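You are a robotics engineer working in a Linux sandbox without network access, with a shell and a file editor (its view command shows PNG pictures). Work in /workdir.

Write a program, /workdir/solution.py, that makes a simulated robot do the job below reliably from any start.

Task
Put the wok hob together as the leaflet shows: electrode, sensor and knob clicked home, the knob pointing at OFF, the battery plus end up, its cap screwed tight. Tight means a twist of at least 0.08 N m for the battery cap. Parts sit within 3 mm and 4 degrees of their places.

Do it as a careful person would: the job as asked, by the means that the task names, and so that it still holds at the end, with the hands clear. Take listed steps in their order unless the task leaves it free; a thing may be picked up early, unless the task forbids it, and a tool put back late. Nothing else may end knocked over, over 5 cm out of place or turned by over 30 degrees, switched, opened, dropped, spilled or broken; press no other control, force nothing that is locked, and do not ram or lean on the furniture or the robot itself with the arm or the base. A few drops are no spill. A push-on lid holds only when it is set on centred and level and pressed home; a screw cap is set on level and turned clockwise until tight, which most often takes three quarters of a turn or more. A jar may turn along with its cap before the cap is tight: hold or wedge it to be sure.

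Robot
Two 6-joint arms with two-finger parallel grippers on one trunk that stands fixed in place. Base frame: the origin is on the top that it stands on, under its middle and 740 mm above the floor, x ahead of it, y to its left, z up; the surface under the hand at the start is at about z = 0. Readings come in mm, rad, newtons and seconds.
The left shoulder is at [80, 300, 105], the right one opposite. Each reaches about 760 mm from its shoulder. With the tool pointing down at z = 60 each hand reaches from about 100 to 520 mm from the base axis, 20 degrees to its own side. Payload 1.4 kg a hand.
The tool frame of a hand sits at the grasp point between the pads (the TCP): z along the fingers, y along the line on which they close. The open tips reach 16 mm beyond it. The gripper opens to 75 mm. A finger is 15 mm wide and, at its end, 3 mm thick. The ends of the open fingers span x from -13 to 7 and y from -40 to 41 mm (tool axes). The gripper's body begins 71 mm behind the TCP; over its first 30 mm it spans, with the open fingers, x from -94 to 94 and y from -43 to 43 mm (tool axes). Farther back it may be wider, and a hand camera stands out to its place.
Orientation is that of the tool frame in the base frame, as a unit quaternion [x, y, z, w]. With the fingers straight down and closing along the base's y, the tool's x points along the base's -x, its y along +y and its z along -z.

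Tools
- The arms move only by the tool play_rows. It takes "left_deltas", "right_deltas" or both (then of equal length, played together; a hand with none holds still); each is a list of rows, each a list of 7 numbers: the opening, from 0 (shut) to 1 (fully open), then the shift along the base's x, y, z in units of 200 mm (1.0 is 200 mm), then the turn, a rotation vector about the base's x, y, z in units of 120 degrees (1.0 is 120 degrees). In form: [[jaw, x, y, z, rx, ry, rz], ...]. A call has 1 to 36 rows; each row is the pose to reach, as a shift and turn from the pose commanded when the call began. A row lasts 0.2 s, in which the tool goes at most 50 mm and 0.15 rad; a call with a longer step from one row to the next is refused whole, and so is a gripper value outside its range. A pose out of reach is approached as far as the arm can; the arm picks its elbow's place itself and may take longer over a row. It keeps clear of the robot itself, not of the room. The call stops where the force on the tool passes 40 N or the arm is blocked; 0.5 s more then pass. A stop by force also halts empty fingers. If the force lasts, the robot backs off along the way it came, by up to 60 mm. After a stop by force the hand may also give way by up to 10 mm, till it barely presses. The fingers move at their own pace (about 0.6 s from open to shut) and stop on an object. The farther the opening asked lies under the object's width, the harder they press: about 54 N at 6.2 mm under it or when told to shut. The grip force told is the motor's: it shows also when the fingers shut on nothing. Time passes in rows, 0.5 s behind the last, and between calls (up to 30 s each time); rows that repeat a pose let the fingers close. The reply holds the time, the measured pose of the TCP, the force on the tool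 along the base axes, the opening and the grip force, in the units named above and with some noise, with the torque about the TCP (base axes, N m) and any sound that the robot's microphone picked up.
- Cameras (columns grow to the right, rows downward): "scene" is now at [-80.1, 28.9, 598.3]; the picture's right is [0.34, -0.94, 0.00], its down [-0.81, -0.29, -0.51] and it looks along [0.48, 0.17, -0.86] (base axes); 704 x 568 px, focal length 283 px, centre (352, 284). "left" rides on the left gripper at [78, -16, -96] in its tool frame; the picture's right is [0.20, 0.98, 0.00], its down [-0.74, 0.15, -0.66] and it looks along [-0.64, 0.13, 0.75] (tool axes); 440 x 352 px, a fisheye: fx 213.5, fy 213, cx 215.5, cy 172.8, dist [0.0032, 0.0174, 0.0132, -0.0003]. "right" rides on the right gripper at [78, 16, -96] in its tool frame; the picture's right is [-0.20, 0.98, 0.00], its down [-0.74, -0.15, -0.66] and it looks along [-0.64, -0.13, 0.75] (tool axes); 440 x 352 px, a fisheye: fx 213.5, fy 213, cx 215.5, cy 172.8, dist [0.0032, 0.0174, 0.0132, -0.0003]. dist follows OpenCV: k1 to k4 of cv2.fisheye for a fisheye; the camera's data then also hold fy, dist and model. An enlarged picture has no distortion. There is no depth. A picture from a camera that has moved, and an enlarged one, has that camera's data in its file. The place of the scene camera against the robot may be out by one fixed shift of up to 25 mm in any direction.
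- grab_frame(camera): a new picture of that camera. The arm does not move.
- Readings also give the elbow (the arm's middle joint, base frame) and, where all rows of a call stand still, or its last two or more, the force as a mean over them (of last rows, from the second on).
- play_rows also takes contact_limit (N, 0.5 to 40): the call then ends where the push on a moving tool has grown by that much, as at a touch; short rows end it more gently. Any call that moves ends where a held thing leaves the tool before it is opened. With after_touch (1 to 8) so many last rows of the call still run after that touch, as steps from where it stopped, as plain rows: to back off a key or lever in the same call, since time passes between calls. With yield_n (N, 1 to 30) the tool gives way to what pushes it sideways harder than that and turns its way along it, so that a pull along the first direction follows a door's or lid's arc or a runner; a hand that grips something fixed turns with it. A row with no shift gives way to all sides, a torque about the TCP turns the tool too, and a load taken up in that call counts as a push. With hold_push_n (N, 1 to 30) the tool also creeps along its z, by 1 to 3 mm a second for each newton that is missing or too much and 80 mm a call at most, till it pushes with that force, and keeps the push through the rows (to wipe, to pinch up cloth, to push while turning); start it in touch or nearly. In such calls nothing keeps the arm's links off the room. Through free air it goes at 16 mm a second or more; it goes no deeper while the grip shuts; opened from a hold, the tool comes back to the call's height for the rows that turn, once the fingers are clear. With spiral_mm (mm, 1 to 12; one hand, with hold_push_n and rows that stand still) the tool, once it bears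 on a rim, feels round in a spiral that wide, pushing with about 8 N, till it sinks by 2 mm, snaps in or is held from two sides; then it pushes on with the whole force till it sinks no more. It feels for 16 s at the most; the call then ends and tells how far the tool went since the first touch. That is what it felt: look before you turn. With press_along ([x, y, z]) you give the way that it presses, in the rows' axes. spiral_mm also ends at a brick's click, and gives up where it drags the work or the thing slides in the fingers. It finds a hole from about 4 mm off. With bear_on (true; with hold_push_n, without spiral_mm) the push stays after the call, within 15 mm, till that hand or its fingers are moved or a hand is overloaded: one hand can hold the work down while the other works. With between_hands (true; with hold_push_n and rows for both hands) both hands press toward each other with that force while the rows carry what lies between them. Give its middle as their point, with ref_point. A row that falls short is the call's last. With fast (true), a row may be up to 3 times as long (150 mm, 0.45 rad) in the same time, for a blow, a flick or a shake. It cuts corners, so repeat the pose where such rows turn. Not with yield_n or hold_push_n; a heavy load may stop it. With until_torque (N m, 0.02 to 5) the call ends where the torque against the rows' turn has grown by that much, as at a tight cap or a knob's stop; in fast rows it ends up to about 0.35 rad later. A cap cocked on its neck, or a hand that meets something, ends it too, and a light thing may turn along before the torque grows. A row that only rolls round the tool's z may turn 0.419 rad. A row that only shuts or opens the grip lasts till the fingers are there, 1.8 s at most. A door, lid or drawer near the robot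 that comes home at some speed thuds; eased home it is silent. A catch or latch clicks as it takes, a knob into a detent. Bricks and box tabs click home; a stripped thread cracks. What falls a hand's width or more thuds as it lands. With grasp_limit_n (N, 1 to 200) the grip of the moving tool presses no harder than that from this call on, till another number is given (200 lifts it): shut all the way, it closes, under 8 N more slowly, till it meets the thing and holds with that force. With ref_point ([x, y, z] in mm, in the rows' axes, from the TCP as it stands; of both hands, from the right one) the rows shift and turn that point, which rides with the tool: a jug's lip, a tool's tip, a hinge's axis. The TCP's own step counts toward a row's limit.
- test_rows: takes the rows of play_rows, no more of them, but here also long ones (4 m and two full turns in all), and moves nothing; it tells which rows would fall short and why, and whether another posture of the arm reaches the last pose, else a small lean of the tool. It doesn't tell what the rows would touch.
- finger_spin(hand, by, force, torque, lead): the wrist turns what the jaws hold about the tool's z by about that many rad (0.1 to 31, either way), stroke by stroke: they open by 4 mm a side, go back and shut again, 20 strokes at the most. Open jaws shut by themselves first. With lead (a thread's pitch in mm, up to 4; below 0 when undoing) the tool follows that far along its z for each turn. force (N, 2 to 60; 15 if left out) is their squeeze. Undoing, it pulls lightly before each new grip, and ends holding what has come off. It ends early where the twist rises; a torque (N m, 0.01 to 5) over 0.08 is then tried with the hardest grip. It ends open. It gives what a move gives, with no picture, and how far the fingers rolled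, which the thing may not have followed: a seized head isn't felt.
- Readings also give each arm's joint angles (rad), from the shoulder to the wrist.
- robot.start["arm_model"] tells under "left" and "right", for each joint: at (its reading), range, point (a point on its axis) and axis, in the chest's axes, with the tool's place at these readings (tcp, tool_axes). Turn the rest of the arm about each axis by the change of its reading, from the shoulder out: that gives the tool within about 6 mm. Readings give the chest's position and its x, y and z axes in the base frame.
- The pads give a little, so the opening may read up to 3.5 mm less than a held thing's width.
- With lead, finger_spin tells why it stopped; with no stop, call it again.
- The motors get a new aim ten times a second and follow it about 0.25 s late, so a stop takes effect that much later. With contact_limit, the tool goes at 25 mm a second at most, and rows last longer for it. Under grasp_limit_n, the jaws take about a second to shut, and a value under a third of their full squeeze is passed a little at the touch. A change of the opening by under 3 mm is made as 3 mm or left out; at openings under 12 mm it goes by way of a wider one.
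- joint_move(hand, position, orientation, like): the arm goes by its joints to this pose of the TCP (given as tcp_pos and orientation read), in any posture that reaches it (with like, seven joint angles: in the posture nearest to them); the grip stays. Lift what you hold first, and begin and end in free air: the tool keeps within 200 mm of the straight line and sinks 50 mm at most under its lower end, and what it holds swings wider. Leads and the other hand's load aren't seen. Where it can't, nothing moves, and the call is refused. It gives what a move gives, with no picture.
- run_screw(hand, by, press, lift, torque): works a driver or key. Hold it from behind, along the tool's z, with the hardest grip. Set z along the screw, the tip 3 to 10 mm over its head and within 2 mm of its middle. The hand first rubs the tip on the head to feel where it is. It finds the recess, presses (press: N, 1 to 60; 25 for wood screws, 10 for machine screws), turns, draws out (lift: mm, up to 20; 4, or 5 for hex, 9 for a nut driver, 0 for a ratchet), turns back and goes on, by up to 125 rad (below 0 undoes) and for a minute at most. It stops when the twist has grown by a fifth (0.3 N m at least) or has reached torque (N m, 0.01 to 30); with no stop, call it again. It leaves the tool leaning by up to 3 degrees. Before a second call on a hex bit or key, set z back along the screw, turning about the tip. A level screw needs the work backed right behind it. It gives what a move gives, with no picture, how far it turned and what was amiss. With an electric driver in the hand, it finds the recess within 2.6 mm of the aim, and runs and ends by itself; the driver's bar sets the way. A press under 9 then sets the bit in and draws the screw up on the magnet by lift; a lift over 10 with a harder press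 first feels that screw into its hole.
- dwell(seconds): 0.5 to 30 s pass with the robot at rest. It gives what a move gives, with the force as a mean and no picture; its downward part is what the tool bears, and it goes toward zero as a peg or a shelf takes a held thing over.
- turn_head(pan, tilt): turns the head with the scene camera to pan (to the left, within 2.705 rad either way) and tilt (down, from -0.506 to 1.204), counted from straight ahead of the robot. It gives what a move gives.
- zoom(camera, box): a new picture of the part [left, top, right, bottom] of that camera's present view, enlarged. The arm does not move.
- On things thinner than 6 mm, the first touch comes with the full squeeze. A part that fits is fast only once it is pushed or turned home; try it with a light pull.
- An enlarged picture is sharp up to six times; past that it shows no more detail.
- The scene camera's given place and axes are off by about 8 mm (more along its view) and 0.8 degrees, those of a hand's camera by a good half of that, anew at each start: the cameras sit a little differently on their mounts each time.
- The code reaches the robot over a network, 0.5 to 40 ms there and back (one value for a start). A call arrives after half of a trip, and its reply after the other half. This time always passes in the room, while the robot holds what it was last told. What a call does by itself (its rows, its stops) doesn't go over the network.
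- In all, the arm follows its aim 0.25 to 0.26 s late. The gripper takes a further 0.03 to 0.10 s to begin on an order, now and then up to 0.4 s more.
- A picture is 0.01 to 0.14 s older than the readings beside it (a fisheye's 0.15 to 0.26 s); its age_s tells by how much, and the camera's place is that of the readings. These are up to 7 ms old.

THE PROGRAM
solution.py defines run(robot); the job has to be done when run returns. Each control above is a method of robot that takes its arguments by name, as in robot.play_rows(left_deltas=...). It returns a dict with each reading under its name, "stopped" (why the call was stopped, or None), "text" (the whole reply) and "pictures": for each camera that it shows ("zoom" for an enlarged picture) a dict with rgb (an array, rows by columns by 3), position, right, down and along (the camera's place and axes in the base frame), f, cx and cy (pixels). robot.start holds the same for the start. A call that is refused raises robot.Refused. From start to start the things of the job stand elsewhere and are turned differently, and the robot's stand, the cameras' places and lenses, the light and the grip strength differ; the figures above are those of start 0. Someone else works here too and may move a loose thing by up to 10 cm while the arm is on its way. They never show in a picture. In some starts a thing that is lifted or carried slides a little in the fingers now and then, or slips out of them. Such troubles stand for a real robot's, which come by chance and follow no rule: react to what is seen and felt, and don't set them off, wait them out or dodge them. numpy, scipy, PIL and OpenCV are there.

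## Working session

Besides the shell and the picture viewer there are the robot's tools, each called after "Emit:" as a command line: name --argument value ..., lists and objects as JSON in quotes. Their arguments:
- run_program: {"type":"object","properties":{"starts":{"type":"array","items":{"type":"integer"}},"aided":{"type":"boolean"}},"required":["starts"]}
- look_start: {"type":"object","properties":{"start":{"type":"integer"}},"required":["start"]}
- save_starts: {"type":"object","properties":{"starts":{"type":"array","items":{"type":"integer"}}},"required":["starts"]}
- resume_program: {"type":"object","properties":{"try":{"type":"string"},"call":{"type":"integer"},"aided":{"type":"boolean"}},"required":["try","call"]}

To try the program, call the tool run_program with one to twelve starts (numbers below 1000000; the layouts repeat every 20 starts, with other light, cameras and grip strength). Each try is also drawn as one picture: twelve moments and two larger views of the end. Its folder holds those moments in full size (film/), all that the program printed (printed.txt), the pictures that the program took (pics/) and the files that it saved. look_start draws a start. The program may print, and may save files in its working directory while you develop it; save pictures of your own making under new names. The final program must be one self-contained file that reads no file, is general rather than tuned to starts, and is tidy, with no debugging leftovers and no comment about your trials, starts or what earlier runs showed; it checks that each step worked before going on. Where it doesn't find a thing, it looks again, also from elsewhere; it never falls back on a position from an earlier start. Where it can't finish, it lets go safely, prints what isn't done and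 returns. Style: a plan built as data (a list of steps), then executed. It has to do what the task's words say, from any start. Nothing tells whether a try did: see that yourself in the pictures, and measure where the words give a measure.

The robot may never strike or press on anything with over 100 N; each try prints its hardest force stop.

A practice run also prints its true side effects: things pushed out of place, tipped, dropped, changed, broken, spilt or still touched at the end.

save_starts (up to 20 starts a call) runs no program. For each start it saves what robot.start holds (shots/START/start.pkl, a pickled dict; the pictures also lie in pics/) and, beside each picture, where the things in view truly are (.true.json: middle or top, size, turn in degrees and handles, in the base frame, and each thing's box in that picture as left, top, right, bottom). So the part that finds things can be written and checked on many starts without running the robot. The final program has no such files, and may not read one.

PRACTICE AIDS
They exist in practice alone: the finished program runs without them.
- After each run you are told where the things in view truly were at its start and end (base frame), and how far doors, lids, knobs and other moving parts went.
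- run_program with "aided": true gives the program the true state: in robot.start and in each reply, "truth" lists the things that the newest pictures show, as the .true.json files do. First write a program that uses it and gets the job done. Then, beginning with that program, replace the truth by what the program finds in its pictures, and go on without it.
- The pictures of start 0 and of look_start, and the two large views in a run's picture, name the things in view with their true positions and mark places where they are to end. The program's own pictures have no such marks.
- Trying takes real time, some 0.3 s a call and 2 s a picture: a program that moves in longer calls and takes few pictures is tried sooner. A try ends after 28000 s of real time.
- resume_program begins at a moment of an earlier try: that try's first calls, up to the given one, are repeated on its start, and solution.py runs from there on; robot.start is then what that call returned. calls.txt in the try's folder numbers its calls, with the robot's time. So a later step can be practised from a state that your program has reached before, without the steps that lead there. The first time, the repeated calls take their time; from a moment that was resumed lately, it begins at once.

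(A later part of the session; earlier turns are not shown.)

Emit:
run_program --starts '[72,73,74,75,76,77,78,79,80,95,97,99]'

```text
start 72: the program ran to its end; ended at 766 s after 833 calls; force stops 0; side effects: none; picture: runs/025_start72/film.png
truly, at the start (base frame, mm): burner head middle [464.0, 25.0, 32.0], turned -90.0 degrees; flame ring middle [464.0, -108.0, 19.0], turned -90.0 degrees; ring cover middle [336.0, -108.0, 19.0], turned -90.0 degrees; inner flame crown middle [348.0, 1.0, 23.0], turned -94.0 degrees; inner flame cover middle [227.0, 58.0, 20.0], turned 147.0 degrees; wok stand middle [420.0, 485.0, 49.0], turned -90.0 degrees; knob collar middle [382.0, 622.0, 17.0], turned -16.0 degrees; hob battery middle [176.0, -138.0, 25.0], turned -159.0 degrees; spark electrode middle [155.0, -41.0, 6.0], turned -159.0 degrees; flame sensor middle [158.0, -87.0, 7.0], turned 58.0 degrees; hob knob middle [206.0, 446.0, 21.0], turned -94.0 degrees; battery cap middle [172.0, 597.0, 13.0], turned -35.0 degrees; orange t-shirt middle [368.0, -278.0, 36.0], its own corners (two of the hem, then the upper outer ends) [[372.0, -357.0, 5.0], [364.0, -285.0, 5.0], [466.0, -229.0, 5.0], [291.0, -333.0, 5.0]], the middle of its top edge [391.0, -194.0, 9.0], 21% lying open; wok hob case middle [372.0, 230.0, 53.0], turned -90.0 degrees; washing basket middle [377.0, -281.0, 40.0], turned 0.0 degrees; wok hob work board middle [372.0, 230.0, 13.0], turned -90.0 degrees
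truly, at the end (base frame, mm): burner head middle [407.0, 230.0, 100.0], turned -65.0 degrees; flame ring middle [407.0, 230.0, 105.0], turned -46.0 degrees; ring cover middle [407.0, 230.0, 113.0], turned -34.0 degrees; inner flame crown middle [407.0, 230.0, 121.0], turned -57.0 degrees; inner flame cover middle [407.0, 230.0, 133.0], turned -138.0 degrees; wok stand middle [407.0, 230.0, 109.0], turned -180.0 degrees; knob collar middle [273.0, 155.0, 77.0], turned -34.0 degrees; spark electrode middle [361.0, 274.0, 97.0], turned -130.0 degrees; flame sensor middle [361.0, 186.0, 98.0], turned -34.0 degrees; hob knob middle [272.0, 155.0, 95.0], turned -91.0 degrees; battery cap middle [272.0, 305.0, 85.0], turned -104.0 degrees; orange t-shirt middle [368.0, -278.0, 36.0], its own corners (two of the hem, then the upper outer ends) [[372.0, -357.0, 5.0], [364.0, -285.0, 5.0], [466.0, -229.0, 5.0], [291.0, -333.0, 5.0]], the middle of its top edge [391.0, -194.0, 9.0], 21% lying open; washing basket middle [377.0, -281.0, 40.0], turned 0.0 degrees; wok hob case middle [372.0, 230.0, 53.0], turned -90.0 degrees; wok hob work board middle [372.0, 230.0, 13.0], turned -90.0 degrees; gas rail leaflet middle [641.0, 465.0, 133.0], turned -90.0 degrees
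The hob is assembled.

start 73: the program ran to its end; ended at 1127 s after 1141 calls; force stops 0; side effects: none; picture: runs/025_start73/film.png
truly, at the start (base frame, mm): burner head middle [464.0, -75.0, 32.0], turned -90.0 degrees; flame ring middle [464.0, -208.0, 19.0], turned -90.0 degrees; ring cover middle [336.0, -208.0, 19.0], turned -90.0 degrees; inner flame crown middle [369.0, -40.0, 23.0], turned 75.0 degrees; inner flame cover middle [257.0, -67.0, 20.0], turned -162.0 degrees; wok stand middle [408.0, 401.0, 49.0], turned -179.0 degrees; knob collar middle [262.0, 390.0, 17.0], turned -90.0 degrees; hob battery middle [188.0, -274.0, 25.0], turned 158.0 degrees; spark electrode middle [206.0, -130.0, 6.0], turned -24.0 degrees; flame sensor middle [182.0, -191.0, 7.0], turned -61.0 degrees; hob knob middle [186.0, 274.0, 13.0], turned 53.0 degrees; battery cap middle [197.0, 440.0, 13.0], turned -167.0 degrees; orange t-shirt middle [368.0, -378.0, 36.0], its own corners (two of the hem, then the upper outer ends) [[372.0, -457.0, 5.0], [364.0, -385.0, 5.0], [466.0, -329.0, 5.0], [291.0, -433.0, 5.0]], the middle of its top edge [391.0, -294.0, 9.0], 21% lying open; washing basket middle [377.0, -381.0, 40.0], turned 0.0 degrees; wok hob case middle [372.0, 130.0, 53.0], turned -90.0 degrees; wok hob work board middle [372.0, 130.0, 13.0], turned -90.0 degrees
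truly, at the end (base frame, mm): burner head middle [407.0, 130.0, 100.0], turned -80.0 degrees; flame ring middle [408.0, 129.0, 105.0], turned -16.0 degrees; ring cover middle [407.0, 129.0, 113.0], turned -41.0 degrees; inner flame crown middle [407.0, 130.0, 121.0], turned -171.0 degrees; inner flame cover middle [407.0, 130.0, 133.0], turned -124.0 degrees; wok stand middle [407.0, 130.0, 109.0], turned 90.0 degrees; knob collar middle [272.0, 55.0, 77.0], turned -171.0 degrees; hob battery middle [273.0, 204.0, 67.0], turned -170.0 degrees; spark electrode middle [361.0, 174.0, 97.0], turned 145.0 degrees; flame sensor middle [361.0, 86.0, 98.0], turned -75.0 degrees; hob knob middle [272.0, 55.0, 95.0], turned -91.0 degrees; battery cap middle [272.0, 205.0, 85.0], turned 62.0 degrees; orange t-shirt middle [368.0, -378.0, 36.0], its own corners (two of the hem, then the upper outer ends) [[372.0, -457.0, 5.0], [364.0, -385.0, 5.0], [466.0, -329.0, 5.0], [291.0, -433.0, 5.0]], the middle of its top edge [391.0, -294.0, 9.0], 21% lying open; washing basket middle [377.0, -381.0, 40.0], turned 0.0 degrees; gas rail leaflet middle [641.0, 365.0, 133.0], turned -90.0 degrees; wok hob case middle [372.0, 130.0, 53.0], turned -90.0 degrees
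crown: the left arm was halted: stopped in row 5 (left hand): the held thing left the tool; the commanded pose is now the measured one
knob: the knob is not where it was
The hob is assembled.

start 74: the program ran to its end; ended at 911 s after 977 calls; force stops 0; side effects: none; picture: runs/025_start74/film.png
truly, at the start (base frame, mm): burner head middle [457.0, -89.0, 32.0], turned -2.0 degrees; flame ring middle [464.0, -208.0, 19.0], turned -90.0 degrees; ring cover middle [336.0, -208.0, 19.0], turned -90.0 degrees; inner flame crown middle [323.0, -44.0, 23.0], turned -50.0 degrees; inner flame cover middle [173.0, -43.0, 8.0], turned -159.0 degrees; wok stand middle [420.0, 385.0, 49.0], turned -90.0 degrees; knob collar middle [262.0, 390.0, 17.0], turned -90.0 degrees; hob battery middle [170.0, -239.0, 25.0], turned -67.0 degrees; spark electrode middle [164.0, -137.0, 6.0], turned 109.0 degrees; flame sensor middle [247.0, -180.0, 36.0], turned -90.0 degrees; hob knob middle [186.0, 258.0, 13.0], turned 98.0 degrees; orange t-shirt middle [368.0, -378.0, 36.0], its own corners (two of the hem, then the upper outer ends) [[372.0, -457.0, 5.0], [364.0, -385.0, 5.0], [466.0, -329.0, 5.0], [291.0, -433.0, 5.0]], the middle of its top edge [391.0, -294.0, 9.0], 21% lying open; washing basket middle [377.0, -381.0, 40.0], turned 0.0 degrees; wok hob case middle [372.0, 130.0, 53.0], turned -90.0 degrees; wok hob work board middle [372.0, 130.0, 13.0], turned -90.0 degrees; gas rail leaflet middle [641.0, 365.0, 133.0], turned -90.0 degrees
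truly, at the end (base frame, mm): burner head middle [407.0, 130.0, 100.0], turned 10.0 degrees; flame ring middle [407.0, 131.0, 105.0], turned -21.0 degrees; ring cover middle [408.0, 129.0, 113.0], turned -30.0 degrees; inner flame crown middle [407.0, 130.0, 121.0], turned 7.0 degrees; inner flame cover middle [406.0, 130.0, 133.0], turned -118.0 degrees; wok stand middle [407.0, 130.0, 109.0], turned 180.0 degrees; knob collar middle [272.0, 56.0, 77.0], turned -159.0 degrees; spark electrode middle [361.0, 174.0, 97.0], turned 80.0 degrees; flame sensor middle [361.0, 86.0, 98.0], turned -58.0 degrees; hob knob middle [272.0, 55.0, 95.0], turned -89.0 degrees; battery cap middle [272.0, 205.0, 85.0], turned -69.0 degrees; orange t-shirt middle [368.0, -378.0, 36.0], its own corners (two of the hem, then the upper outer ends) [[372.0, -457.0, 5.0], [364.0, -385.0, 5.0], [466.0, -329.0, 5.0], [291.0, -433.0, 5.0]], the middle of its top edge [391.0, -294.0, 9.0], 21% lying open; washing basket middle [377.0, -381.0, 40.0], turned 0.0 degrees; wok hob case middle [372.0, 130.0, 53.0], turned -90.0 degrees; gas rail leaflet middle [641.0, 365.0, 133.0], turned -90.0 degrees; light switch rocker middle [735.0, -400.0, 583.0], turned to 7.0 degrees (shut -7.0, open 7.0)
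truly, parts that move: light switch rocker turns from -7 (shut) to 7 (open) degrees: 7 at the start, 7 to 7 on the way, 7 at the end
The hob is assembled.

start 75: the program ran to its end; ended at 969 s after 1030 calls; force stops 0; side effects: none; picture: runs/025_start75/film.png
truly, at the start (base frame, mm): burner head middle [464.0, -225.0, 32.0], turned -90.0 degrees; flame ring middle [464.0, -358.0, 19.0], turned -90.0 degrees; ring cover middle [336.0, -358.0, 19.0], turned -90.0 degrees; inner flame crown middle [187.0, -177.0, 11.0], turned 70.0 degrees; inner flame cover middle [161.0, -264.0, 8.0], turned -31.0 degrees; wok stand middle [433.0, 282.0, 49.0], turned -94.0 degrees; knob collar middle [280.0, 255.0, 17.0], turned 120.0 degrees; spark electrode middle [278.0, -269.0, 18.0], turned -178.0 degrees; flame sensor middle [201.0, -331.0, 7.0], turned 62.0 degrees; hob knob middle [163.0, 184.0, 13.0], turned 14.0 degrees; battery cap middle [224.0, 340.0, 25.0], turned -103.0 degrees; wok hob leaflet middle [641.0, -255.0, 133.0], turned -90.0 degrees; checked tea towel middle [405.0, 520.0, 21.0], its own corners [[261.0, 520.0, 1.0], [417.0, 456.0, 1.0], [503.0, 584.0, 1.0], [368.0, 563.0, 4.0]], 22% lying open; orange t-shirt middle [368.0, -528.0, 36.0], its own corners (two of the hem, then the upper outer ends) [[372.0, -607.0, 5.0], [364.0, -535.0, 5.0], [466.0, -479.0, 5.0], [291.0, -583.0, 5.0]], the middle of its top edge [391.0, -444.0, 9.0], 21% lying open; gas rail leaflet middle [641.0, 215.0, 133.0], turned -90.0 degrees; washing basket middle [377.0, -531.0, 40.0], turned 0.0 degrees
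truly, at the end (base frame, mm): burner head middle [407.0, -20.0, 100.0], turned -67.0 degrees; flame ring middle [407.0, -20.0, 105.0], turned -21.0 degrees; ring cover middle [408.0, -20.0, 113.0], turned -21.0 degrees; inner flame crown middle [407.0, -21.0, 121.0], turned 110.0 degrees; inner flame cover middle [407.0, -21.0, 133.0], turned 63.0 degrees; wok stand middle [408.0, -20.0, 109.0], turned -180.0 degrees; knob collar middle [271.0, -95.0, 77.0], turned 52.0 degrees; hob battery middle [271.0, 55.0, 67.0], turned 111.0 degrees; spark electrode middle [361.0, 24.0, 97.0], turned -152.0 degrees; flame sensor middle [361.0, -64.0, 98.0], turned -68.0 degrees; hob knob middle [272.0, -95.0, 95.0], turned -90.0 degrees; battery cap middle [272.0, 55.0, 85.0], turned 166.0 degrees; orange t-shirt middle [368.0, -528.0, 36.0], its own corners (two of the hem, then the upper outer ends) [[372.0, -607.0, 5.0], [364.0, -535.0, 5.0], [466.0, -479.0, 5.0], [291.0, -583.0, 5.0]], the middle of its top edge [391.0, -444.0, 9.0], 21% lying open; checked tea towel middle [405.0, 520.0, 21.0], its own corners [[261.0, 520.0, 1.0], [417.0, 456.0, 1.0], [503.0, 584.0, 1.0], [368.0, 563.0, 4.0]], 22% lying open; washing basket middle [377.0, -531.0, 40.0], turned 0.0 degrees
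The hob is assembled.

start 76: the program ran to its end; ended at 1071 s after 1104 calls; force stops 0; side effects: none; picture: runs/025_start76/film.png
truly, at the start (base frame, mm): burner head middle [464.0, -75.0, 32.0], turned -90.0 degrees; flame ring middle [464.0, -208.0, 19.0], turned -90.0 degrees; ring cover middle [336.0, -208.0, 19.0], turned -90.0 degrees; inner flame crown middle [384.0, -70.0, 23.0], turned -179.0 degrees; inner flame cover middle [149.0, -67.0, 8.0], turned 77.0 degrees; wok stand middle [420.0, 456.0, 49.0], turned -90.0 degrees; knob collar middle [262.0, 390.0, 17.0], turned -90.0 degrees; hob battery middle [150.0, -255.0, 25.0], turned 104.0 degrees; spark electrode middle [203.0, -71.0, 6.0], turned -173.0 degrees; flame sensor middle [205.0, -205.0, 6.0], turned -159.0 degrees; hob knob middle [219.0, 318.0, 25.0], turned -155.0 degrees; orange t-shirt middle [368.0, -378.0, 36.0], its own corners (two of the hem, then the upper outer ends) [[372.0, -457.0, 5.0], [364.0, -385.0, 5.0], [466.0, -329.0, 5.0], [291.0, -433.0, 5.0]], the middle of its top edge [391.0, -294.0, 9.0], 21% lying open; washing basket middle [377.0, -381.0, 40.0], turned 0.0 degrees; wok hob case middle [372.0, 130.0, 53.0], turned -90.0 degrees; wok hob work board middle [372.0, 130.0, 13.0], turned -90.0 degrees; gas rail leaflet middle [641.0, 365.0, 133.0], turned -90.0 degrees
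truly, at the end (base frame, mm): burner head middle [407.0, 130.0, 100.0], turned -80.0 degrees; flame ring middle [406.0, 130.0, 105.0], turned -19.0 degrees; ring cover middle [407.0, 129.0, 113.0], turned -32.0 degrees; inner flame crown middle [407.0, 131.0, 121.0], turned -165.0 degrees; inner flame cover middle [407.0, 131.0, 133.0], turned 133.0 degrees; wok stand middle [408.0, 131.0, 109.0], turned -180.0 degrees; knob collar middle [272.0, 55.0, 77.0], turned -145.0 degrees; spark electrode middle [361.0, 174.0, 97.0], turned 115.0 degrees; flame sensor middle [361.0, 86.0, 98.0], turned 3.0 degrees; hob knob middle [272.0, 55.0, 95.0], turned -90.0 degrees; battery cap middle [272.0, 205.0, 85.0], turned -85.0 degrees; orange t-shirt middle [368.0, -378.0, 36.0], its own corners (two of the hem, then the upper outer ends) [[372.0, -457.0, 5.0], [364.0, -385.0, 5.0], [466.0, -329.0, 5.0], [291.0, -433.0, 5.0]], the middle of its top edge [391.0, -294.0, 9.0], 21% lying open; washing basket middle [377.0, -381.0, 40.0], turned 0.0 degrees; gas rail leaflet middle [641.0, 365.0, 133.0], turned -90.0 degrees; wok hob case middle [372.0, 130.0, 53.0], turned -90.0 degrees; light switch rocker middle [735.0, -400.0, 583.0], turned to 7.0 degrees (shut -7.0, open 7.0)
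truly, parts that move: light switch rocker turns from -7 (shut) to 7 (open) degrees: 7 at the start, 7 to 7 on the way, 7 at the end
The hob is assembled.

start 77: the program ran to its end; ended at 872 s after 931 calls; force stops 0; side effects: none; picture: runs/025_start77/film.png
truly, at the start (base frame, mm): burner head middle [464.0, -175.0, 32.0], turned -90.0 degrees; flame ring middle [464.0, -308.0, 19.0], turned -90.0 degrees; ring cover middle [336.0, -308.0, 19.0], turned -90.0 degrees; inner flame crown middle [368.0, -164.0, 23.0], turned -161.0 degrees; inner flame cover middle [234.0, -137.0, 20.0], turned -8.0 degrees; wok stand middle [420.0, 285.0, 49.0], turned -90.0 degrees; knob collar middle [276.0, 302.0, 17.0], turned -81.0 degrees; hob battery middle [195.0, -375.0, 25.0], turned 68.0 degrees; spark electrode middle [173.0, -235.0, 6.0], turned -167.0 degrees; flame sensor middle [159.0, -286.0, 7.0], turned -40.0 degrees; hob knob middle [157.0, 156.0, 13.0], turned 66.0 degrees; battery cap middle [188.0, 399.0, 13.0], turned 1.0 degrees; orange t-shirt middle [368.0, -478.0, 36.0], its own corners (two of the hem, then the upper outer ends) [[372.0, -557.0, 5.0], [364.0, -485.0, 5.0], [466.0, -429.0, 5.0], [291.0, -533.0, 5.0]], the middle of its top edge [391.0, -394.0, 9.0], 21% lying open; washing basket middle [377.0, -481.0, 40.0], turned 0.0 degrees; gas rail leaflet middle [641.0, 265.0, 133.0], turned -90.0 degrees; wok hob leaflet middle [651.0, -191.0, 133.0], turned -91.0 degrees
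truly, at the end (base frame, mm): burner head middle [406.0, 30.0, 100.0], turned -60.0 degrees; flame ring middle [407.0, 30.0, 105.0], turned -36.0 degrees; ring cover middle [407.0, 30.0, 113.0], turned -25.0 degrees; inner flame crown middle [406.0, 30.0, 121.0], turned -134.0 degrees; inner flame cover middle [406.0, 31.0, 133.0], turned -36.0 degrees; wok stand middle [407.0, 30.0, 109.0], turned -90.0 degrees; knob collar middle [271.0, -45.0, 77.0], turned -162.0 degrees; spark electrode middle [361.0, 74.0, 97.0], turned 171.0 degrees; flame sensor middle [361.0, -14.0, 98.0], turned 150.0 degrees; hob knob middle [272.0, -45.0, 95.0], turned -90.0 degrees; battery cap middle [272.0, 105.0, 85.0], turned -114.0 degrees; orange t-shirt middle [368.0, -478.0, 36.0], its own corners (two of the hem, then the upper outer ends) [[372.0, -557.0, 5.0], [364.0, -485.0, 5.0], [466.0, -429.0, 5.0], [291.0, -533.0, 5.0]], the middle of its top edge [391.0, -394.0, 9.0], 21% lying open; washing basket middle [377.0, -481.0, 40.0], turned 0.0 degrees; checked tea towel middle [405.0, 570.0, 21.0], its own corners [[261.0, 570.0, 1.0], [417.0, 506.0, 1.0], [503.0, 634.0, 1.0], [368.0, 613.0, 4.0]], 22% lying open; gas rail leaflet middle [641.0, 265.0, 133.0], turned -90.0 degrees
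sensor: the right arm was halted: stopped in row 5 (right hand): the arm was blocked (hand on something outside); the commanded pose is now the measured one
The hob is assembled.

start 78: the program ran to its end; ended at 950 s after 1060 calls; force stops 0; side effects: none; picture: runs/025_start78/film.png
truly, at the start (base frame, mm): burner head middle [464.0, -75.0, 32.0], turned -90.0 degrees; flame ring middle [464.0, -208.0, 19.0], turned -90.0 degrees; ring cover middle [336.0, -208.0, 19.0], turned -90.0 degrees; inner flame crown middle [305.0, -114.0, 23.0], turned 149.0 degrees; inner flame cover middle [154.0, -257.0, 8.0], turned 27.0 degrees; wok stand middle [420.0, 385.0, 49.0], turned -90.0 degrees; knob collar middle [262.0, 390.0, 17.0], turned -90.0 degrees; hob battery middle [209.0, -236.0, 25.0], turned -65.0 degrees; spark electrode middle [205.0, -99.0, 6.0], turned -19.0 degrees; flame sensor middle [153.0, -157.0, 7.0], turned -68.0 degrees; hob knob middle [158.0, 235.0, 13.0], turned 45.0 degrees; battery cap middle [196.0, 473.0, 13.0], turned 45.0 degrees; orange t-shirt middle [368.0, -378.0, 36.0], its own corners (two of the hem, then the upper outer ends) [[372.0, -457.0, 5.0], [364.0, -385.0, 5.0], [466.0, -329.0, 5.0], [291.0, -433.0, 5.0]], the middle of its top edge [391.0, -294.0, 9.0], 21% lying open; washing basket middle [377.0, -381.0, 40.0], turned 0.0 degrees; wok hob case middle [372.0, 130.0, 53.0], turned -90.0 degrees; wok hob work board middle [372.0, 130.0, 13.0], turned -90.0 degrees
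truly, at the end (base frame, mm): burner head middle [407.0, 129.0, 100.0], turned -73.0 degrees; flame ring middle [406.0, 129.0, 105.0], turned -12.0 degrees; ring cover middle [407.0, 129.0, 113.0], turned -30.0 degrees; inner flame crown middle [407.0, 129.0, 121.0], turned 170.0 degrees; inner flame cover middle [406.0, 129.0, 133.0], turned -50.0 degrees; wok stand middle [406.0, 131.0, 109.0], turned 180.0 degrees; knob collar middle [272.0, 55.0, 77.0], turned -159.0 degrees; hob battery middle [272.0, 205.0, 67.0], turned -12.0 degrees; spark electrode middle [361.0, 174.0, 97.0], turned 59.0 degrees; flame sensor middle [361.0, 86.0, 98.0], turned -75.0 degrees; hob knob middle [272.0, 55.0, 95.0], turned -90.0 degrees; battery cap middle [272.0, 205.0, 85.0], turned -6.0 degrees; orange t-shirt middle [368.0, -378.0, 36.0], its own corners (two of the hem, then the upper outer ends) [[372.0, -457.0, 5.0], [364.0, -385.0, 5.0], [466.0, -329.0, 5.0], [291.0, -433.0, 5.0]], the middle of its top edge [391.0, -294.0, 9.0], 21% lying open; washing basket middle [377.0, -381.0, 40.0], turned 0.0 degrees; gas rail leaflet middle [641.0, 365.0, 133.0], turned -90.0 degrees; wok hob case middle [372.0, 130.0, 53.0], turned -90.0 degrees
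The hob is assembled.

start 79: the program ran to its end; ended at 996 s after 1064 calls; force stops 0; side effects: none; picture: runs/025_start79/film.png
truly, at the start (base frame, mm): burner head middle [451.0, -170.0, 32.0], turned -180.0 degrees; flame ring middle [464.0, -308.0, 19.0], turned -90.0 degrees; ring cover middle [336.0, -308.0, 19.0], turned -90.0 degrees; inner flame crown middle [352.0, -170.0, 23.0], turned -90.0 degrees; inner flame cover middle [184.0, -305.0, 8.0], turned -9.0 degrees; wok stand middle [420.0, 285.0, 49.0], turned -90.0 degrees; knob collar middle [262.0, 290.0, 17.0], turned -90.0 degrees; spark electrode middle [231.0, -194.0, 18.0], turned 97.0 degrees; flame sensor middle [160.0, -222.0, 7.0], turned 161.0 degrees; hob knob middle [262.0, 210.0, 25.0], turned -65.0 degrees; battery cap middle [182.0, 336.0, 13.0], turned 168.0 degrees; orange t-shirt middle [368.0, -478.0, 36.0], its own corners (two of the hem, then the upper outer ends) [[372.0, -557.0, 5.0], [364.0, -485.0, 5.0], [466.0, -429.0, 5.0], [291.0, -533.0, 5.0]], the middle of its top edge [391.0, -394.0, 9.0], 21% lying open; washing basket middle [377.0, -481.0, 40.0], turned 0.0 degrees; gas rail leaflet middle [641.0, 265.0, 133.0], turned -90.0 degrees; wok hob leaflet middle [649.0, -237.0, 133.0], turned -91.0 degrees; wok hob case middle [372.0, 30.0, 53.0], turned -90.0 degrees
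truly, at the end (base frame, mm): burner head middle [408.0, 30.0, 100.0], turned -158.0 degrees; flame ring middle [407.0, 30.0, 105.0], turned -41.0 degrees; ring cover middle [409.0, 30.0, 113.0], turned -17.0 degrees; inner flame crown middle [408.0, 31.0, 121.0], turned -76.0 degrees; inner flame cover middle [408.0, 31.0, 133.0], turned -124.0 degrees; wok stand middle [408.0, 29.0, 109.0], turned 180.0 degrees; knob collar middle [272.0, -44.0, 77.0], turned -115.0 degrees; hob battery middle [273.0, 104.0, 67.0], turned -43.0 degrees; spark electrode middle [361.0, 74.0, 97.0], turned 75.0 degrees; flame sensor middle [361.0, -14.0, 98.0], turned -106.0 degrees; hob knob middle [272.0, -45.0, 95.0], turned -90.0 degrees; battery cap middle [273.0, 105.0, 85.0], turned 156.0 degrees; orange t-shirt middle [368.0, -478.0, 36.0], its own corners (two of the hem, then the upper outer ends) [[372.0, -557.0, 5.0], [364.0, -485.0, 5.0], [466.0, -429.0, 5.0], [291.0, -533.0, 5.0]], the middle of its top edge [391.0, -394.0, 9.0], 21% lying open; washing basket middle [377.0, -481.0, 40.0], turned 0.0 degrees; checked tea towel middle [405.0, 570.0, 21.0], its own corners [[261.0, 570.0, 1.0], [417.0, 506.0, 1.0], [503.0, 634.0, 1.0], [368.0, 613.0, 4.0]], 22% lying open; gas rail leaflet middle [641.0, 265.0, 133.0], turned -90.0 degrees
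electrode: the electrode is not where it was
crown cover: the left arm was halted: out of reach, approached as far as the arm can: row 1 (row 1: the arm would meet the other arm; short by 3.0 mm and 0.0 rad)
crown cover: the left arm was halted: out of reach, approached as far as the arm can: row 1 (row 1: the arm would meet the other arm; short by 5.0 mm and 0.0 rad)
crown cover: the left arm was halted: out of reach, approached as far as the arm can: row 2 (row 2: the arm would meet the other arm; short by 6.0 mm and 0.0 rad)
crown cover: the left arm was halted: out of reach, approached as far as the arm can: row 1 (row 1: the arm would meet the other arm; short by 3.0 mm and 0.0 rad)
crown cover: the left arm was halted: out of reach, approached as far as the arm can: row 2 (row 2: the arm would meet the other arm; short by 5.0 mm and 0.0 rad)
wok stand: the left arm was halted: stopped in row 6 (left hand): the held thing left the tool; the commanded pose is now the measured one
The hob is assembled.

start 80: the program ran to its end; ended at 898 s after 968 calls; force stops 0; side effects: none; picture: runs/025_start80/film.png
truly, at the start (base frame, mm): burner head middle [464.0, -75.0, 32.0], turned -90.0 degrees; flame ring middle [464.0, -208.0, 19.0], turned -90.0 degrees; ring cover middle [336.0, -208.0, 19.0], turned -90.0 degrees; inner flame crown middle [351.0, -120.0, 23.0], turned -73.0 degrees; inner flame cover middle [260.0, -74.0, 20.0], turned 169.0 degrees; wok stand middle [423.0, 445.0, 49.0], turned 96.0 degrees; knob collar middle [280.0, 437.0, 17.0], turned -179.0 degrees; hob battery middle [159.0, -229.0, 25.0], turned -93.0 degrees; spark electrode middle [153.0, -153.0, 6.0], turned 134.0 degrees; flame sensor middle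 [219.0, -179.0, 19.0], turned -96.0 degrees; hob knob middle [179.0, 308.0, 13.0], turned 77.0 degrees; battery cap middle [200.0, 431.0, 13.0], turned 116.0 degrees; orange t-shirt middle [368.0, -378.0, 36.0], its own corners (two of the hem, then the upper outer ends) [[372.0, -457.0, 5.0], [364.0, -385.0, 5.0], [466.0, -329.0, 5.0], [291.0, -433.0, 5.0]], the middle of its top edge [391.0, -294.0, 9.0], 21% lying open; washing basket middle [377.0, -381.0, 40.0], turned 0.0 degrees; wok hob case middle [372.0, 130.0, 53.0], turned -90.0 degrees; wok hob work board middle [372.0, 130.0, 13.0], turned -90.0 degrees
truly, at the end (base frame, mm): burner head middle [407.0, 130.0, 100.0], turned -77.0 degrees; flame ring middle [407.0, 131.0, 105.0], turned -35.0 degrees; ring cover middle [408.0, 129.0, 113.0], turned -31.0 degrees; inner flame crown middle [407.0, 131.0, 121.0], turned -84.0 degrees; inner flame cover middle [406.0, 131.0, 133.0], turned -159.0 degrees; wok stand middle [406.0, 131.0, 109.0], turned 0.0 degrees; knob collar middle [272.0, 56.0, 77.0], turned 103.0 degrees; spark electrode middle [361.0, 174.0, 97.0], turned 131.0 degrees; flame sensor middle [361.0, 86.0, 98.0], turned -71.0 degrees; hob knob middle [272.0, 55.0, 95.0], turned -90.0 degrees; battery cap middle [272.0, 205.0, 85.0], turned 85.0 degrees; orange t-shirt middle [368.0, -378.0, 36.0], its own corners (two of the hem, then the upper outer ends) [[372.0, -457.0, 5.0], [364.0, -385.0, 5.0], [466.0, -329.0, 5.0], [291.0, -433.0, 5.0]], the middle of its top edge [391.0, -294.0, 9.0], 21% lying open; washing basket middle [377.0, -381.0, 40.0], turned 0.0 degrees; wok hob case middle [372.0, 130.0, 53.0], turned -90.0 degrees; light switch rocker middle [735.0, -400.0, 583.0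], turned to 7.0 degrees (shut -7.0, open 7.0); gas rail leaflet middle [641.0, 365.0, 133.0], turned -90.0 degrees
truly, parts that move: light switch rocker turns from -7 (shut) to 7 (open) degrees: 7 at the start, 7 to 7 on the way, 7 at the end
sensor: the fingers do not get down around the sensor
The hob is assembled.

start 95: the program ran to its end; ended at 935 s after 1042 calls; force stops 0; side effects: none; picture: runs/025_start95/film.png
truly, at the start (base frame, mm): burner head middle [464.0, -225.0, 32.0], turned -90.0 degrees; flame ring middle [464.0, -358.0, 19.0], turned -90.0 degrees; ring cover middle [336.0, -358.0, 19.0], turned -90.0 degrees; inner flame crown middle [187.0, -177.0, 11.0], turned 70.0 degrees; inner flame cover middle [161.0, -264.0, 8.0], turned -31.0 degrees; wok stand middle [433.0, 282.0, 49.0], turned -94.0 degrees; knob collar middle [280.0, 255.0, 17.0], turned 120.0 degrees; spark electrode middle [278.0, -269.0, 18.0], turned -178.0 degrees; flame sensor middle [201.0, -331.0, 7.0], turned 62.0 degrees; hob knob middle [163.0, 184.0, 13.0], turned 14.0 degrees; battery cap middle [224.0, 340.0, 25.0], turned -103.0 degrees; wok hob leaflet middle [641.0, -255.0, 133.0], turned -90.0 degrees; checked tea towel middle [405.0, 520.0, 21.0], its own corners [[261.0, 520.0, 1.0], [417.0, 456.0, 1.0], [503.0, 584.0, 1.0], [368.0, 563.0, 4.0]], 22% lying open; orange t-shirt middle [368.0, -528.0, 36.0], its own corners (two of the hem, then the upper outer ends) [[372.0, -607.0, 5.0], [364.0, -535.0, 5.0], [466.0, -479.0, 5.0], [291.0, -583.0, 5.0]], the middle of its top edge [391.0, -444.0, 9.0], 21% lying open; gas rail leaflet middle [641.0, 215.0, 133.0], turned -90.0 degrees; washing basket middle [377.0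, -531.0, 40.0], turned 0.0 degrees
truly, at the end (base frame, mm): burner head middle [407.0, -19.0, 100.0], turned -69.0 degrees; flame ring middle [406.0, -20.0, 105.0], turned -20.0 degrees; ring cover middle [407.0, -19.0, 113.0], turned -20.0 degrees; inner flame crown middle [407.0, -20.0, 121.0], turned 78.0 degrees; inner flame cover middle [408.0, -20.0, 133.0], turned 70.0 degrees; wok stand middle [408.0, -20.0, 109.0], turned -180.0 degrees; knob collar middle [272.0, -95.0, 77.0], turned 55.0 degrees; spark electrode middle [361.0, 24.0, 97.0], turned 63.0 degrees; flame sensor middle [361.0, -64.0, 98.0], turned -82.0 degrees; hob knob middle [272.0, -95.0, 95.0], turned -90.0 degrees; battery cap middle [272.0, 55.0, 85.0], turned 176.0 degrees; orange t-shirt middle [368.0, -528.0, 36.0], its own corners (two of the hem, then the upper outer ends) [[372.0, -607.0, 5.0], [364.0, -535.0, 5.0], [466.0, -479.0, 5.0], [291.0, -583.0, 5.0]], the middle of its top edge [391.0, -444.0, 9.0], 21% lying open; checked tea towel middle [405.0, 520.0, 21.0], its own corners [[261.0, 520.0, 1.0], [417.0, 456.0, 1.0], [503.0, 584.0, 1.0], [368.0, 563.0, 4.0]], 22% lying open; washing basket middle [377.0, -531.0, 40.0], turned 0.0 degrees
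crown cover: the fingers do not get down around the crown cover
The hob is assembled.

start 97: the program ran to its end; ended at 1017 s after 1103 calls; force stops 0; side effects: none; picture: runs/025_start97/film.png
truly, at the start (base frame, mm): burner head middle [464.0, -175.0, 32.0], turned -90.0 degrees; flame ring middle [464.0, -308.0, 19.0], turned -90.0 degrees; ring cover middle [336.0, -308.0, 19.0], turned -90.0 degrees; inner flame crown middle [368.0, -164.0, 23.0], turned -161.0 degrees; inner flame cover middle [234.0, -137.0, 20.0], turned -8.0 degrees; wok stand middle [420.0, 285.0, 49.0], turned -90.0 degrees; knob collar middle [276.0, 302.0, 17.0], turned -81.0 degrees; hob battery middle [195.0, -375.0, 25.0], turned 68.0 degrees; spark electrode middle [173.0, -235.0, 6.0], turned -167.0 degrees; flame sensor middle [159.0, -286.0, 7.0], turned -40.0 degrees; hob knob middle [157.0, 156.0, 13.0], turned 66.0 degrees; orange t-shirt middle [368.0, -478.0, 36.0], its own corners (two of the hem, then the upper outer ends) [[372.0, -557.0, 5.0], [364.0, -485.0, 5.0], [466.0, -429.0, 5.0], [291.0, -533.0, 5.0]], the middle of its top edge [391.0, -394.0, 9.0], 21% lying open; washing basket middle [377.0, -481.0, 40.0], turned 0.0 degrees; gas rail leaflet middle [641.0, 265.0, 133.0], turned -90.0 degrees; wok hob leaflet middle [651.0, -191.0, 133.0], turned -91.0 degrees; wok hob case middle [372.0, 30.0, 53.0], turned -90.0 degrees
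truly, at the end (base frame, mm): burner head middle [407.0, 30.0, 100.0], turned -54.0 degrees; flame ring middle [407.0, 31.0, 105.0], turned -35.0 degrees; ring cover middle [408.0, 31.0, 113.0], turned -24.0 degrees; inner flame crown middle [407.0, 29.0, 121.0], turned -121.0 degrees; inner flame cover middle [407.0, 29.0, 133.0], turned -36.0 degrees; wok stand middle [408.0, 31.0, 109.0], turned -90.0 degrees; knob collar middle [271.0, -45.0, 77.0], turned -158.0 degrees; hob battery middle [272.0, 104.0, 67.0], turned 84.0 degrees; spark electrode middle [361.0, 74.0, 97.0], turned 152.0 degrees; flame sensor middle [361.0, -14.0, 98.0], turned 156.0 degrees; hob knob middle [272.0, -45.0, 95.0], turned -90.0 degrees; battery cap middle [272.0, 105.0, 85.0], turned -109.0 degrees; orange t-shirt middle [368.0, -478.0, 36.0], its own corners (two of the hem, then the upper outer ends) [[372.0, -557.0, 5.0], [364.0, -485.0, 5.0], [466.0, -429.0, 5.0], [291.0, -533.0, 5.0]], the middle of its top edge [391.0, -394.0, 9.0], 21% lying open; washing basket middle [377.0, -481.0, 40.0], turned 0.0 degrees; checked tea towel middle [405.0, 570.0, 21.0], its own corners [[261.0, 570.0, 1.0], [417.0, 506.0, 1.0], [503.0, 634.0, 1.0], [368.0, 613.0, 4.0]], 22% lying open; gas rail leaflet middle [641.0, 265.0, 133.0], turned -90.0 degrees
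sensor: the right arm was halted: stopped in row 5 (right hand): the arm was blocked (hand on something outside); the commanded pose is now the measured one
The hob is assembled.

start 99: the program ran to its end; ended at 967 s after 1098 calls; force stops 0; side effects: none; picture: runs/025_start99/film.png
truly, at the start (base frame, mm): burner head middle [451.0, -170.0, 32.0], turned -180.0 degrees; flame ring middle [464.0, -308.0, 19.0], turned -90.0 degrees; ring cover middle [336.0, -308.0, 19.0], turned -90.0 degrees; inner flame crown middle [352.0, -170.0, 23.0], turned -90.0 degrees; inner flame cover middle [184.0, -305.0, 8.0], turned -9.0 degrees; wok stand middle [420.0, 285.0, 49.0], turned -90.0 degrees; knob collar middle [262.0, 290.0, 17.0], turned -90.0 degrees; spark electrode middle [231.0, -194.0, 18.0], turned 97.0 degrees; flame sensor middle [160.0, -222.0, 7.0], turned 161.0 degrees; hob knob middle [262.0, 210.0, 25.0], turned -65.0 degrees; battery cap middle [182.0, 336.0, 13.0], turned 168.0 degrees; orange t-shirt middle [368.0, -478.0, 36.0], its own corners (two of the hem, then the upper outer ends) [[372.0, -557.0, 5.0], [364.0, -485.0, 5.0], [466.0, -429.0, 5.0], [291.0, -533.0, 5.0]], the middle of its top edge [391.0, -394.0, 9.0], 21% lying open; washing basket middle [377.0, -481.0, 40.0], turned 0.0 degrees; gas rail leaflet middle [641.0, 265.0, 133.0], turned -90.0 degrees; wok hob leaflet middle [649.0, -237.0, 133.0], turned -91.0 degrees; wok hob case middle [372.0, 30.0, 53.0], turned -90.0 degrees
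truly, at the end (base frame, mm): burner head middle [407.0, 30.0, 100.0], turned -160.0 degrees; flame ring middle [408.0, 31.0, 105.0], turned -41.0 degrees; ring cover middle [407.0, 29.0, 113.0], turned -19.0 degrees; inner flame crown middle [407.0, 31.0, 121.0], turned -40.0 degrees; inner flame cover middle [408.0, 31.0, 133.0], turned 65.0 degrees; wok stand middle [408.0, 29.0, 109.0], turned -90.0 degrees; knob collar middle [272.0, -44.0, 77.0], turned -162.0 degrees; hob battery middle [273.0, 105.0, 67.0], turned 162.0 degrees; spark electrode middle [361.0, 74.0, 97.0], turned -125.0 degrees; flame sensor middle [361.0, -14.0, 98.0], turned -106.0 degrees; hob knob middle [272.0, -45.0, 95.0], turned -90.0 degrees; battery cap middle [272.0, 105.0, 85.0], turned 160.0 degrees; orange t-shirt middle [368.0, -478.0, 36.0], its own corners (two of the hem, then the upper outer ends) [[372.0, -557.0, 5.0], [364.0, -485.0, 5.0], [466.0, -429.0, 5.0], [291.0, -533.0, 5.0]], the middle of its top edge [391.0, -394.0, 9.0], 21% lying open; washing basket middle [377.0, -481.0, 40.0], turned 0.0 degrees; checked tea towel middle [405.0, 570.0, 21.0], its own corners [[261.0, 570.0, 1.0], [417.0, 506.0, 1.0], [503.0, 634.0, 1.0], [368.0, 613.0, 4.0]], 22% lying open; gas rail leaflet middle [641.0, 265.0, 133.0], turned -90.0 degrees
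crown cover: the left arm was halted: out of reach, approached as far as the arm can: row 1 (row 1: the arm would meet the other arm; short by 4.0 mm and 0.0 rad)
crown cover: the left arm was halted: out of reach, approached as far as the arm can: row 2 (row 2: the arm would meet the other arm; short by 10.0 mm and 0.0 rad)
crown cover: the left arm was halted: out of reach, approached as far as the arm can: row 2 (row 2: the arm would meet the other arm; short by 6.0 mm and 0.0 rad)
crown cover: the left arm was halted: out of reach, approached as far as the arm can: row 2 (row 2: the arm would meet the other arm; short by 5.0 mm and 0.0 rad)
crown cover: the left arm was halted: out of reach, approached as far as the arm can: row 1 (row 1: the arm would meet the other arm; short by 4.0 mm and 0.0 rad)
The hob is assembled.
```

```bash
cd /workdir/runs; for r in 77 97; do echo "== $r"; grep -n -B14 -A10 "was blocked.*\]$" 025_start$r/notes.txt | grep -v "\] true" | cut -c1-200; done; cat ../dev/calls.py
```

```text
== 77
140-[439s c235 v110]   h 3.90 8.56 [-0.15 -0.62] [-0.22  0.18 -0.18] [-1.1, -1.5, 2.1]
141-[441s c236 v110]   h 2.40 8.47 [-0.01 -0.62] [-0.27  0.15 -0.15] [-1.1, -2.4, 2.8]
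142-[445s c237 v110]   F 4 [ 0.26 -0.87  2.87 -0.9  -0.22 -0.75] [-0.6, 3.0, 1.2] [0.07, -0.08, -0.08]
143-[449s c238 v110]   F 3 [-0.8   0.76  2.31 -0.19  0.21  0.81] [1.2, -0.2, 3.6] [0.03, 0.05, 0.1]
144-[452s c239 v110]   F 2 [-0.61  0.64  2.05 -0.08 -0.06  0.5 ] [1.0, 0.3, 1.5] [0.03, 0.06, 0.08]
145-[456s c240 v110]   F 4 [-0.92  0.94  2.32  0.08 -0.08  0.45] [-0.8, -0.5, 3.8] [0.05, 0.0, -0.01]
146-[459s c241 v110]   F 6 [-0.8   0.93  2.76  0.14 -0.1   0.35] [1.4, 0.3, 5.5] [0.13, 0.1, 0.07]
147-[463s c242 v110]   F 8 [-0.91  1.14  3.18  0.02 -0.15  0.3 ] [1.3, 0.8, 7.5] [0.12, 0.01, 0.06]
148-[466s c243 v110]   F 9 [-0.94  0.77  3.03 -0.02  0.05  0.25] [0.0, -0.7, 8.2] [0.15, 0.04, 0.01]
149-[470s c244 v110]   F 12 [-1.25  0.48  2.82 -0.05  0.24  0.22] [0.0, 0.7, 11.5] [0.13, 0.08, -0.01]
150-[475s c245 v110]   F 15 [-1.64  1.03  3.3   0.14  0.17  0.36] [0.5, 0.9, 15.2] [0.17, 0.14, 0.03]
151-[479s c246 v110]   F 18 [-4.36  1.29 -0.49 -0.17  0.92  0.56] [1.0, 0.0, 16.2] [0.26, 0.11, 0.05]
152-[485s c247 v110]   F 21 [-4.67  1.45 -1.63 -0.15  1.02  0.71] [-1.3, -0.9, 21.6] [0.22, 0.08, -0.02]
153-[490s c248 v110]   F 24 [-5.29  2.03 -1.04  0.1   0.93  0.97] [-0.2, 0.4, 25.7] [0.23, 0.22, -0.02]
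154:[496s c249 v110]    > play_rows stopped in row 5 (right hand): the arm was blocked (hand on something outside); the commanded pose is now the measured one ['stopped in row 5 (right hand): the arm 
155-[507s c256 v110] settle 2 [ 2.41 -0.05  3.74] [ 0.62 -1.24 -0.02]
156-[509s c259 v113] measure sensor [110, 111, 112] 0.50 [52. 10. 24.] [106.   24.6  32. ] x [-0.77 -1.24  0.34] [ 2.13 -1.12 -0.04] cam [-1.25 -0.64 -1.31]
157-[509s c259 v113] measure sensor [110, 111, 112] 0.59 [61. 14. 27.] [108.   25.2  32. ] x [ 1.33 -1.11 -0.78] [ 1.04 -0.59  0.02] cam [-1.24 -0.47 -1.62]
158-[510s c259 v113] measure sensor [110, 111, 112] 0.76 [106.  17.  14.] [113.   24.4  35. ] x [-0.9   0.86 -1.6 ] [0.05 0.02 0.  ] cam [-1.3  -0.74 -1.11]
159-[510s c259 v113] PUT sensor [0.16 1.28 0.06 0.  ] None
160-[510s c259 v113] TROUBLE the right arm was halted: stopped in row 5 (right hand): the arm was blocked (hand on something outside); the commanded pose is now the measured one
161-[510s c259 v113] STATE
162-[511s c260 v114] HOB 0.99 [ 0.04 -0.03  0.   -0.   -0.    0.  ]
163-[513s c262 v116] sensor cost 0.61 [('R', 23, 6, 0.0, '')]
164-[519s c266 v119] measure sensor [116, 117, 118] 0.89 [117.  55.  36.] [132.2  55.   37.4] x [0.02 0.13 0.02] [-0.2   0.08  0.  ] cam [-0.26  0.8  -0.5 ]
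== 97
157-[405s c217 v113]   h 4.29 8.31 [-0.87  0.24] [-0.29  0.6   0.01] [-0.4, 0.2, 3.1]
158-[407s c218 v113]   h 2.79 8.29 [-0.56 -0.23] [-0.53  0.9  -0.16] [-1.8, -1.0, 3.0]
159-[411s c219 v113]   F 4 [-0.02 -0.87  2.37 -0.45 -0.16 -0.92] [0.0, -0.5, 1.5] [0.03, -0.04, -0.04]
160-[415s c220 v113]   F 3 [-0.67  0.4   1.85  0.19 -0.14  0.54] [1.9, 0.9, 2.9] [0.02, 0.05, 0.03]
161-[418s c221 v113]   F 2 [-0.59  0.77  1.47  0.24 -0.38  0.33] [0.5, -1.6, 3.2] [0.03, 0.05, 0.08]
162-[421s c222 v113]   F 4 [-0.48  0.91  2.01  0.41 -0.54  0.29] [1.0, -0.5, 3.9] [-0.06, 0.05, 0.11]
163-[425s c223 v113]   F 6 [-0.53  0.98  2.31  0.38 -0.41  0.29] [-1.1, -1.5, 6.6] [0.0, 0.02, 0.0]
164-[428s c224 v113]   F 8 [-0.39  1.19  2.79  0.3  -0.26  0.26] [-0.4, -0.1, 6.9] [0.08, 0.02, 0.03]
165-[430s c225 v113]   F 9 [-0.63  0.83  2.33  0.19 -0.07  0.25] [-0.5, -0.2, 8.9] [0.09, 0.01, 0.01]
166-[434s c226 v113]   F 12 [-1.02  0.59  2.38  0.21 -0.26  0.39] [0.8, 1.2, 11.6] [0.1, 0.03, 0.0]
167-[438s c227 v113]   F 15 [-1.72  1.62  3.06  0.33 -0.27  0.5 ] [0.3, 0.6, 14.8] [0.13, 0.03, 0.01]
168-[441s c228 v113]   F 18 [-3.98  1.28 -1.52  0.01  0.54  0.42] [0.4, 0.6, 17.5] [0.21, 0.0, 0.0]
169-[445s c229 v113]   F 21 [-4.27  1.75 -2.    0.27  0.51  0.68] [0.7, 0.2, 21.8] [0.23, 0.13, 0.04]
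170-[448s c230 v113]   F 24 [-4.72  2.22 -1.11  0.45  0.31  0.82] [2.0, 1.2, 23.6] [0.36, 0.19, 0.1]
171:[453s c231 v113]    > play_rows stopped in row 5 (right hand): the arm was blocked (hand on something outside); the commanded pose is now the measured one ['stopped in row 5 (right hand): the arm 
172-[462s c238 v113] settle 2 [ 2.96 -0.46  5.08] [ 0.77 -1.33  0.13]
173-[464s c241 v116] measure sensor [113, 114, 115] 0.86 [103.  20.  37.] [114.   26.6  38. ] x [0.03 0.17 1.24] [ 0.09 -0.03  0.  ] cam [-1.92 -0.04 -1.08]
174-[464s c241 v116] PUT sensor [0.18 1.24 0.1  0.  ] None
175-[464s c241 v116] TROUBLE the right arm was halted: stopped in row 5 (right hand): the arm was blocked (hand on something outside); the commanded pose is now the measured one
176-[464s c241 v116] STATE
177-[465s c242 v117] HOB 0.98 [-0.08 -0.08  0.   -0.   -0.   -0.01]
178-[467s c244 v119] sensor cost 0.61 [('R', 23, 6, 0.0, '')]
179-[473s c248 v122] measure sensor [119, 120, 121] 0.86 [113.  61.  36.] [133.4  63.2  38.4] x [ 0.08  0.02 -0.05] [-0.25  0.07 -0.  ] cam [-0.17  0.4   0.03]
181-[476s c251 v122] settle 2 [ 0.17  0.08 -1.56] [-0.07  0.11 -0.24]
from lib import *
import sys,lib
L=load(sys.argv[1]); name=sys.argv[4] if len(sys.argv)>4 else ''
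for i in range(int(sys.argv[2])-1,int(sys.argv[3])):
    c=L['calls'][i]
    if c['name']!='play_rows': continue
    h=[k for k in c['kw']][0].split('_')[0]; r=c['r']; rows=np.array(c['kw'][h+'_deltas'])
    t=[t for t in r.get('truth') or [] if lib._NAMES.get(t['name'])==name]
    print(i+1,h[0],len(rows),(rows[-1]*[75,200,200,200,120,120,120]).round().astype(int).tolist(),r[h+'_tcp_pos'],r[h+'_force'],r[h+'_opening'],t and (t[0]['centre'],t[0]['tilt']),r['stopped'] or '')
```

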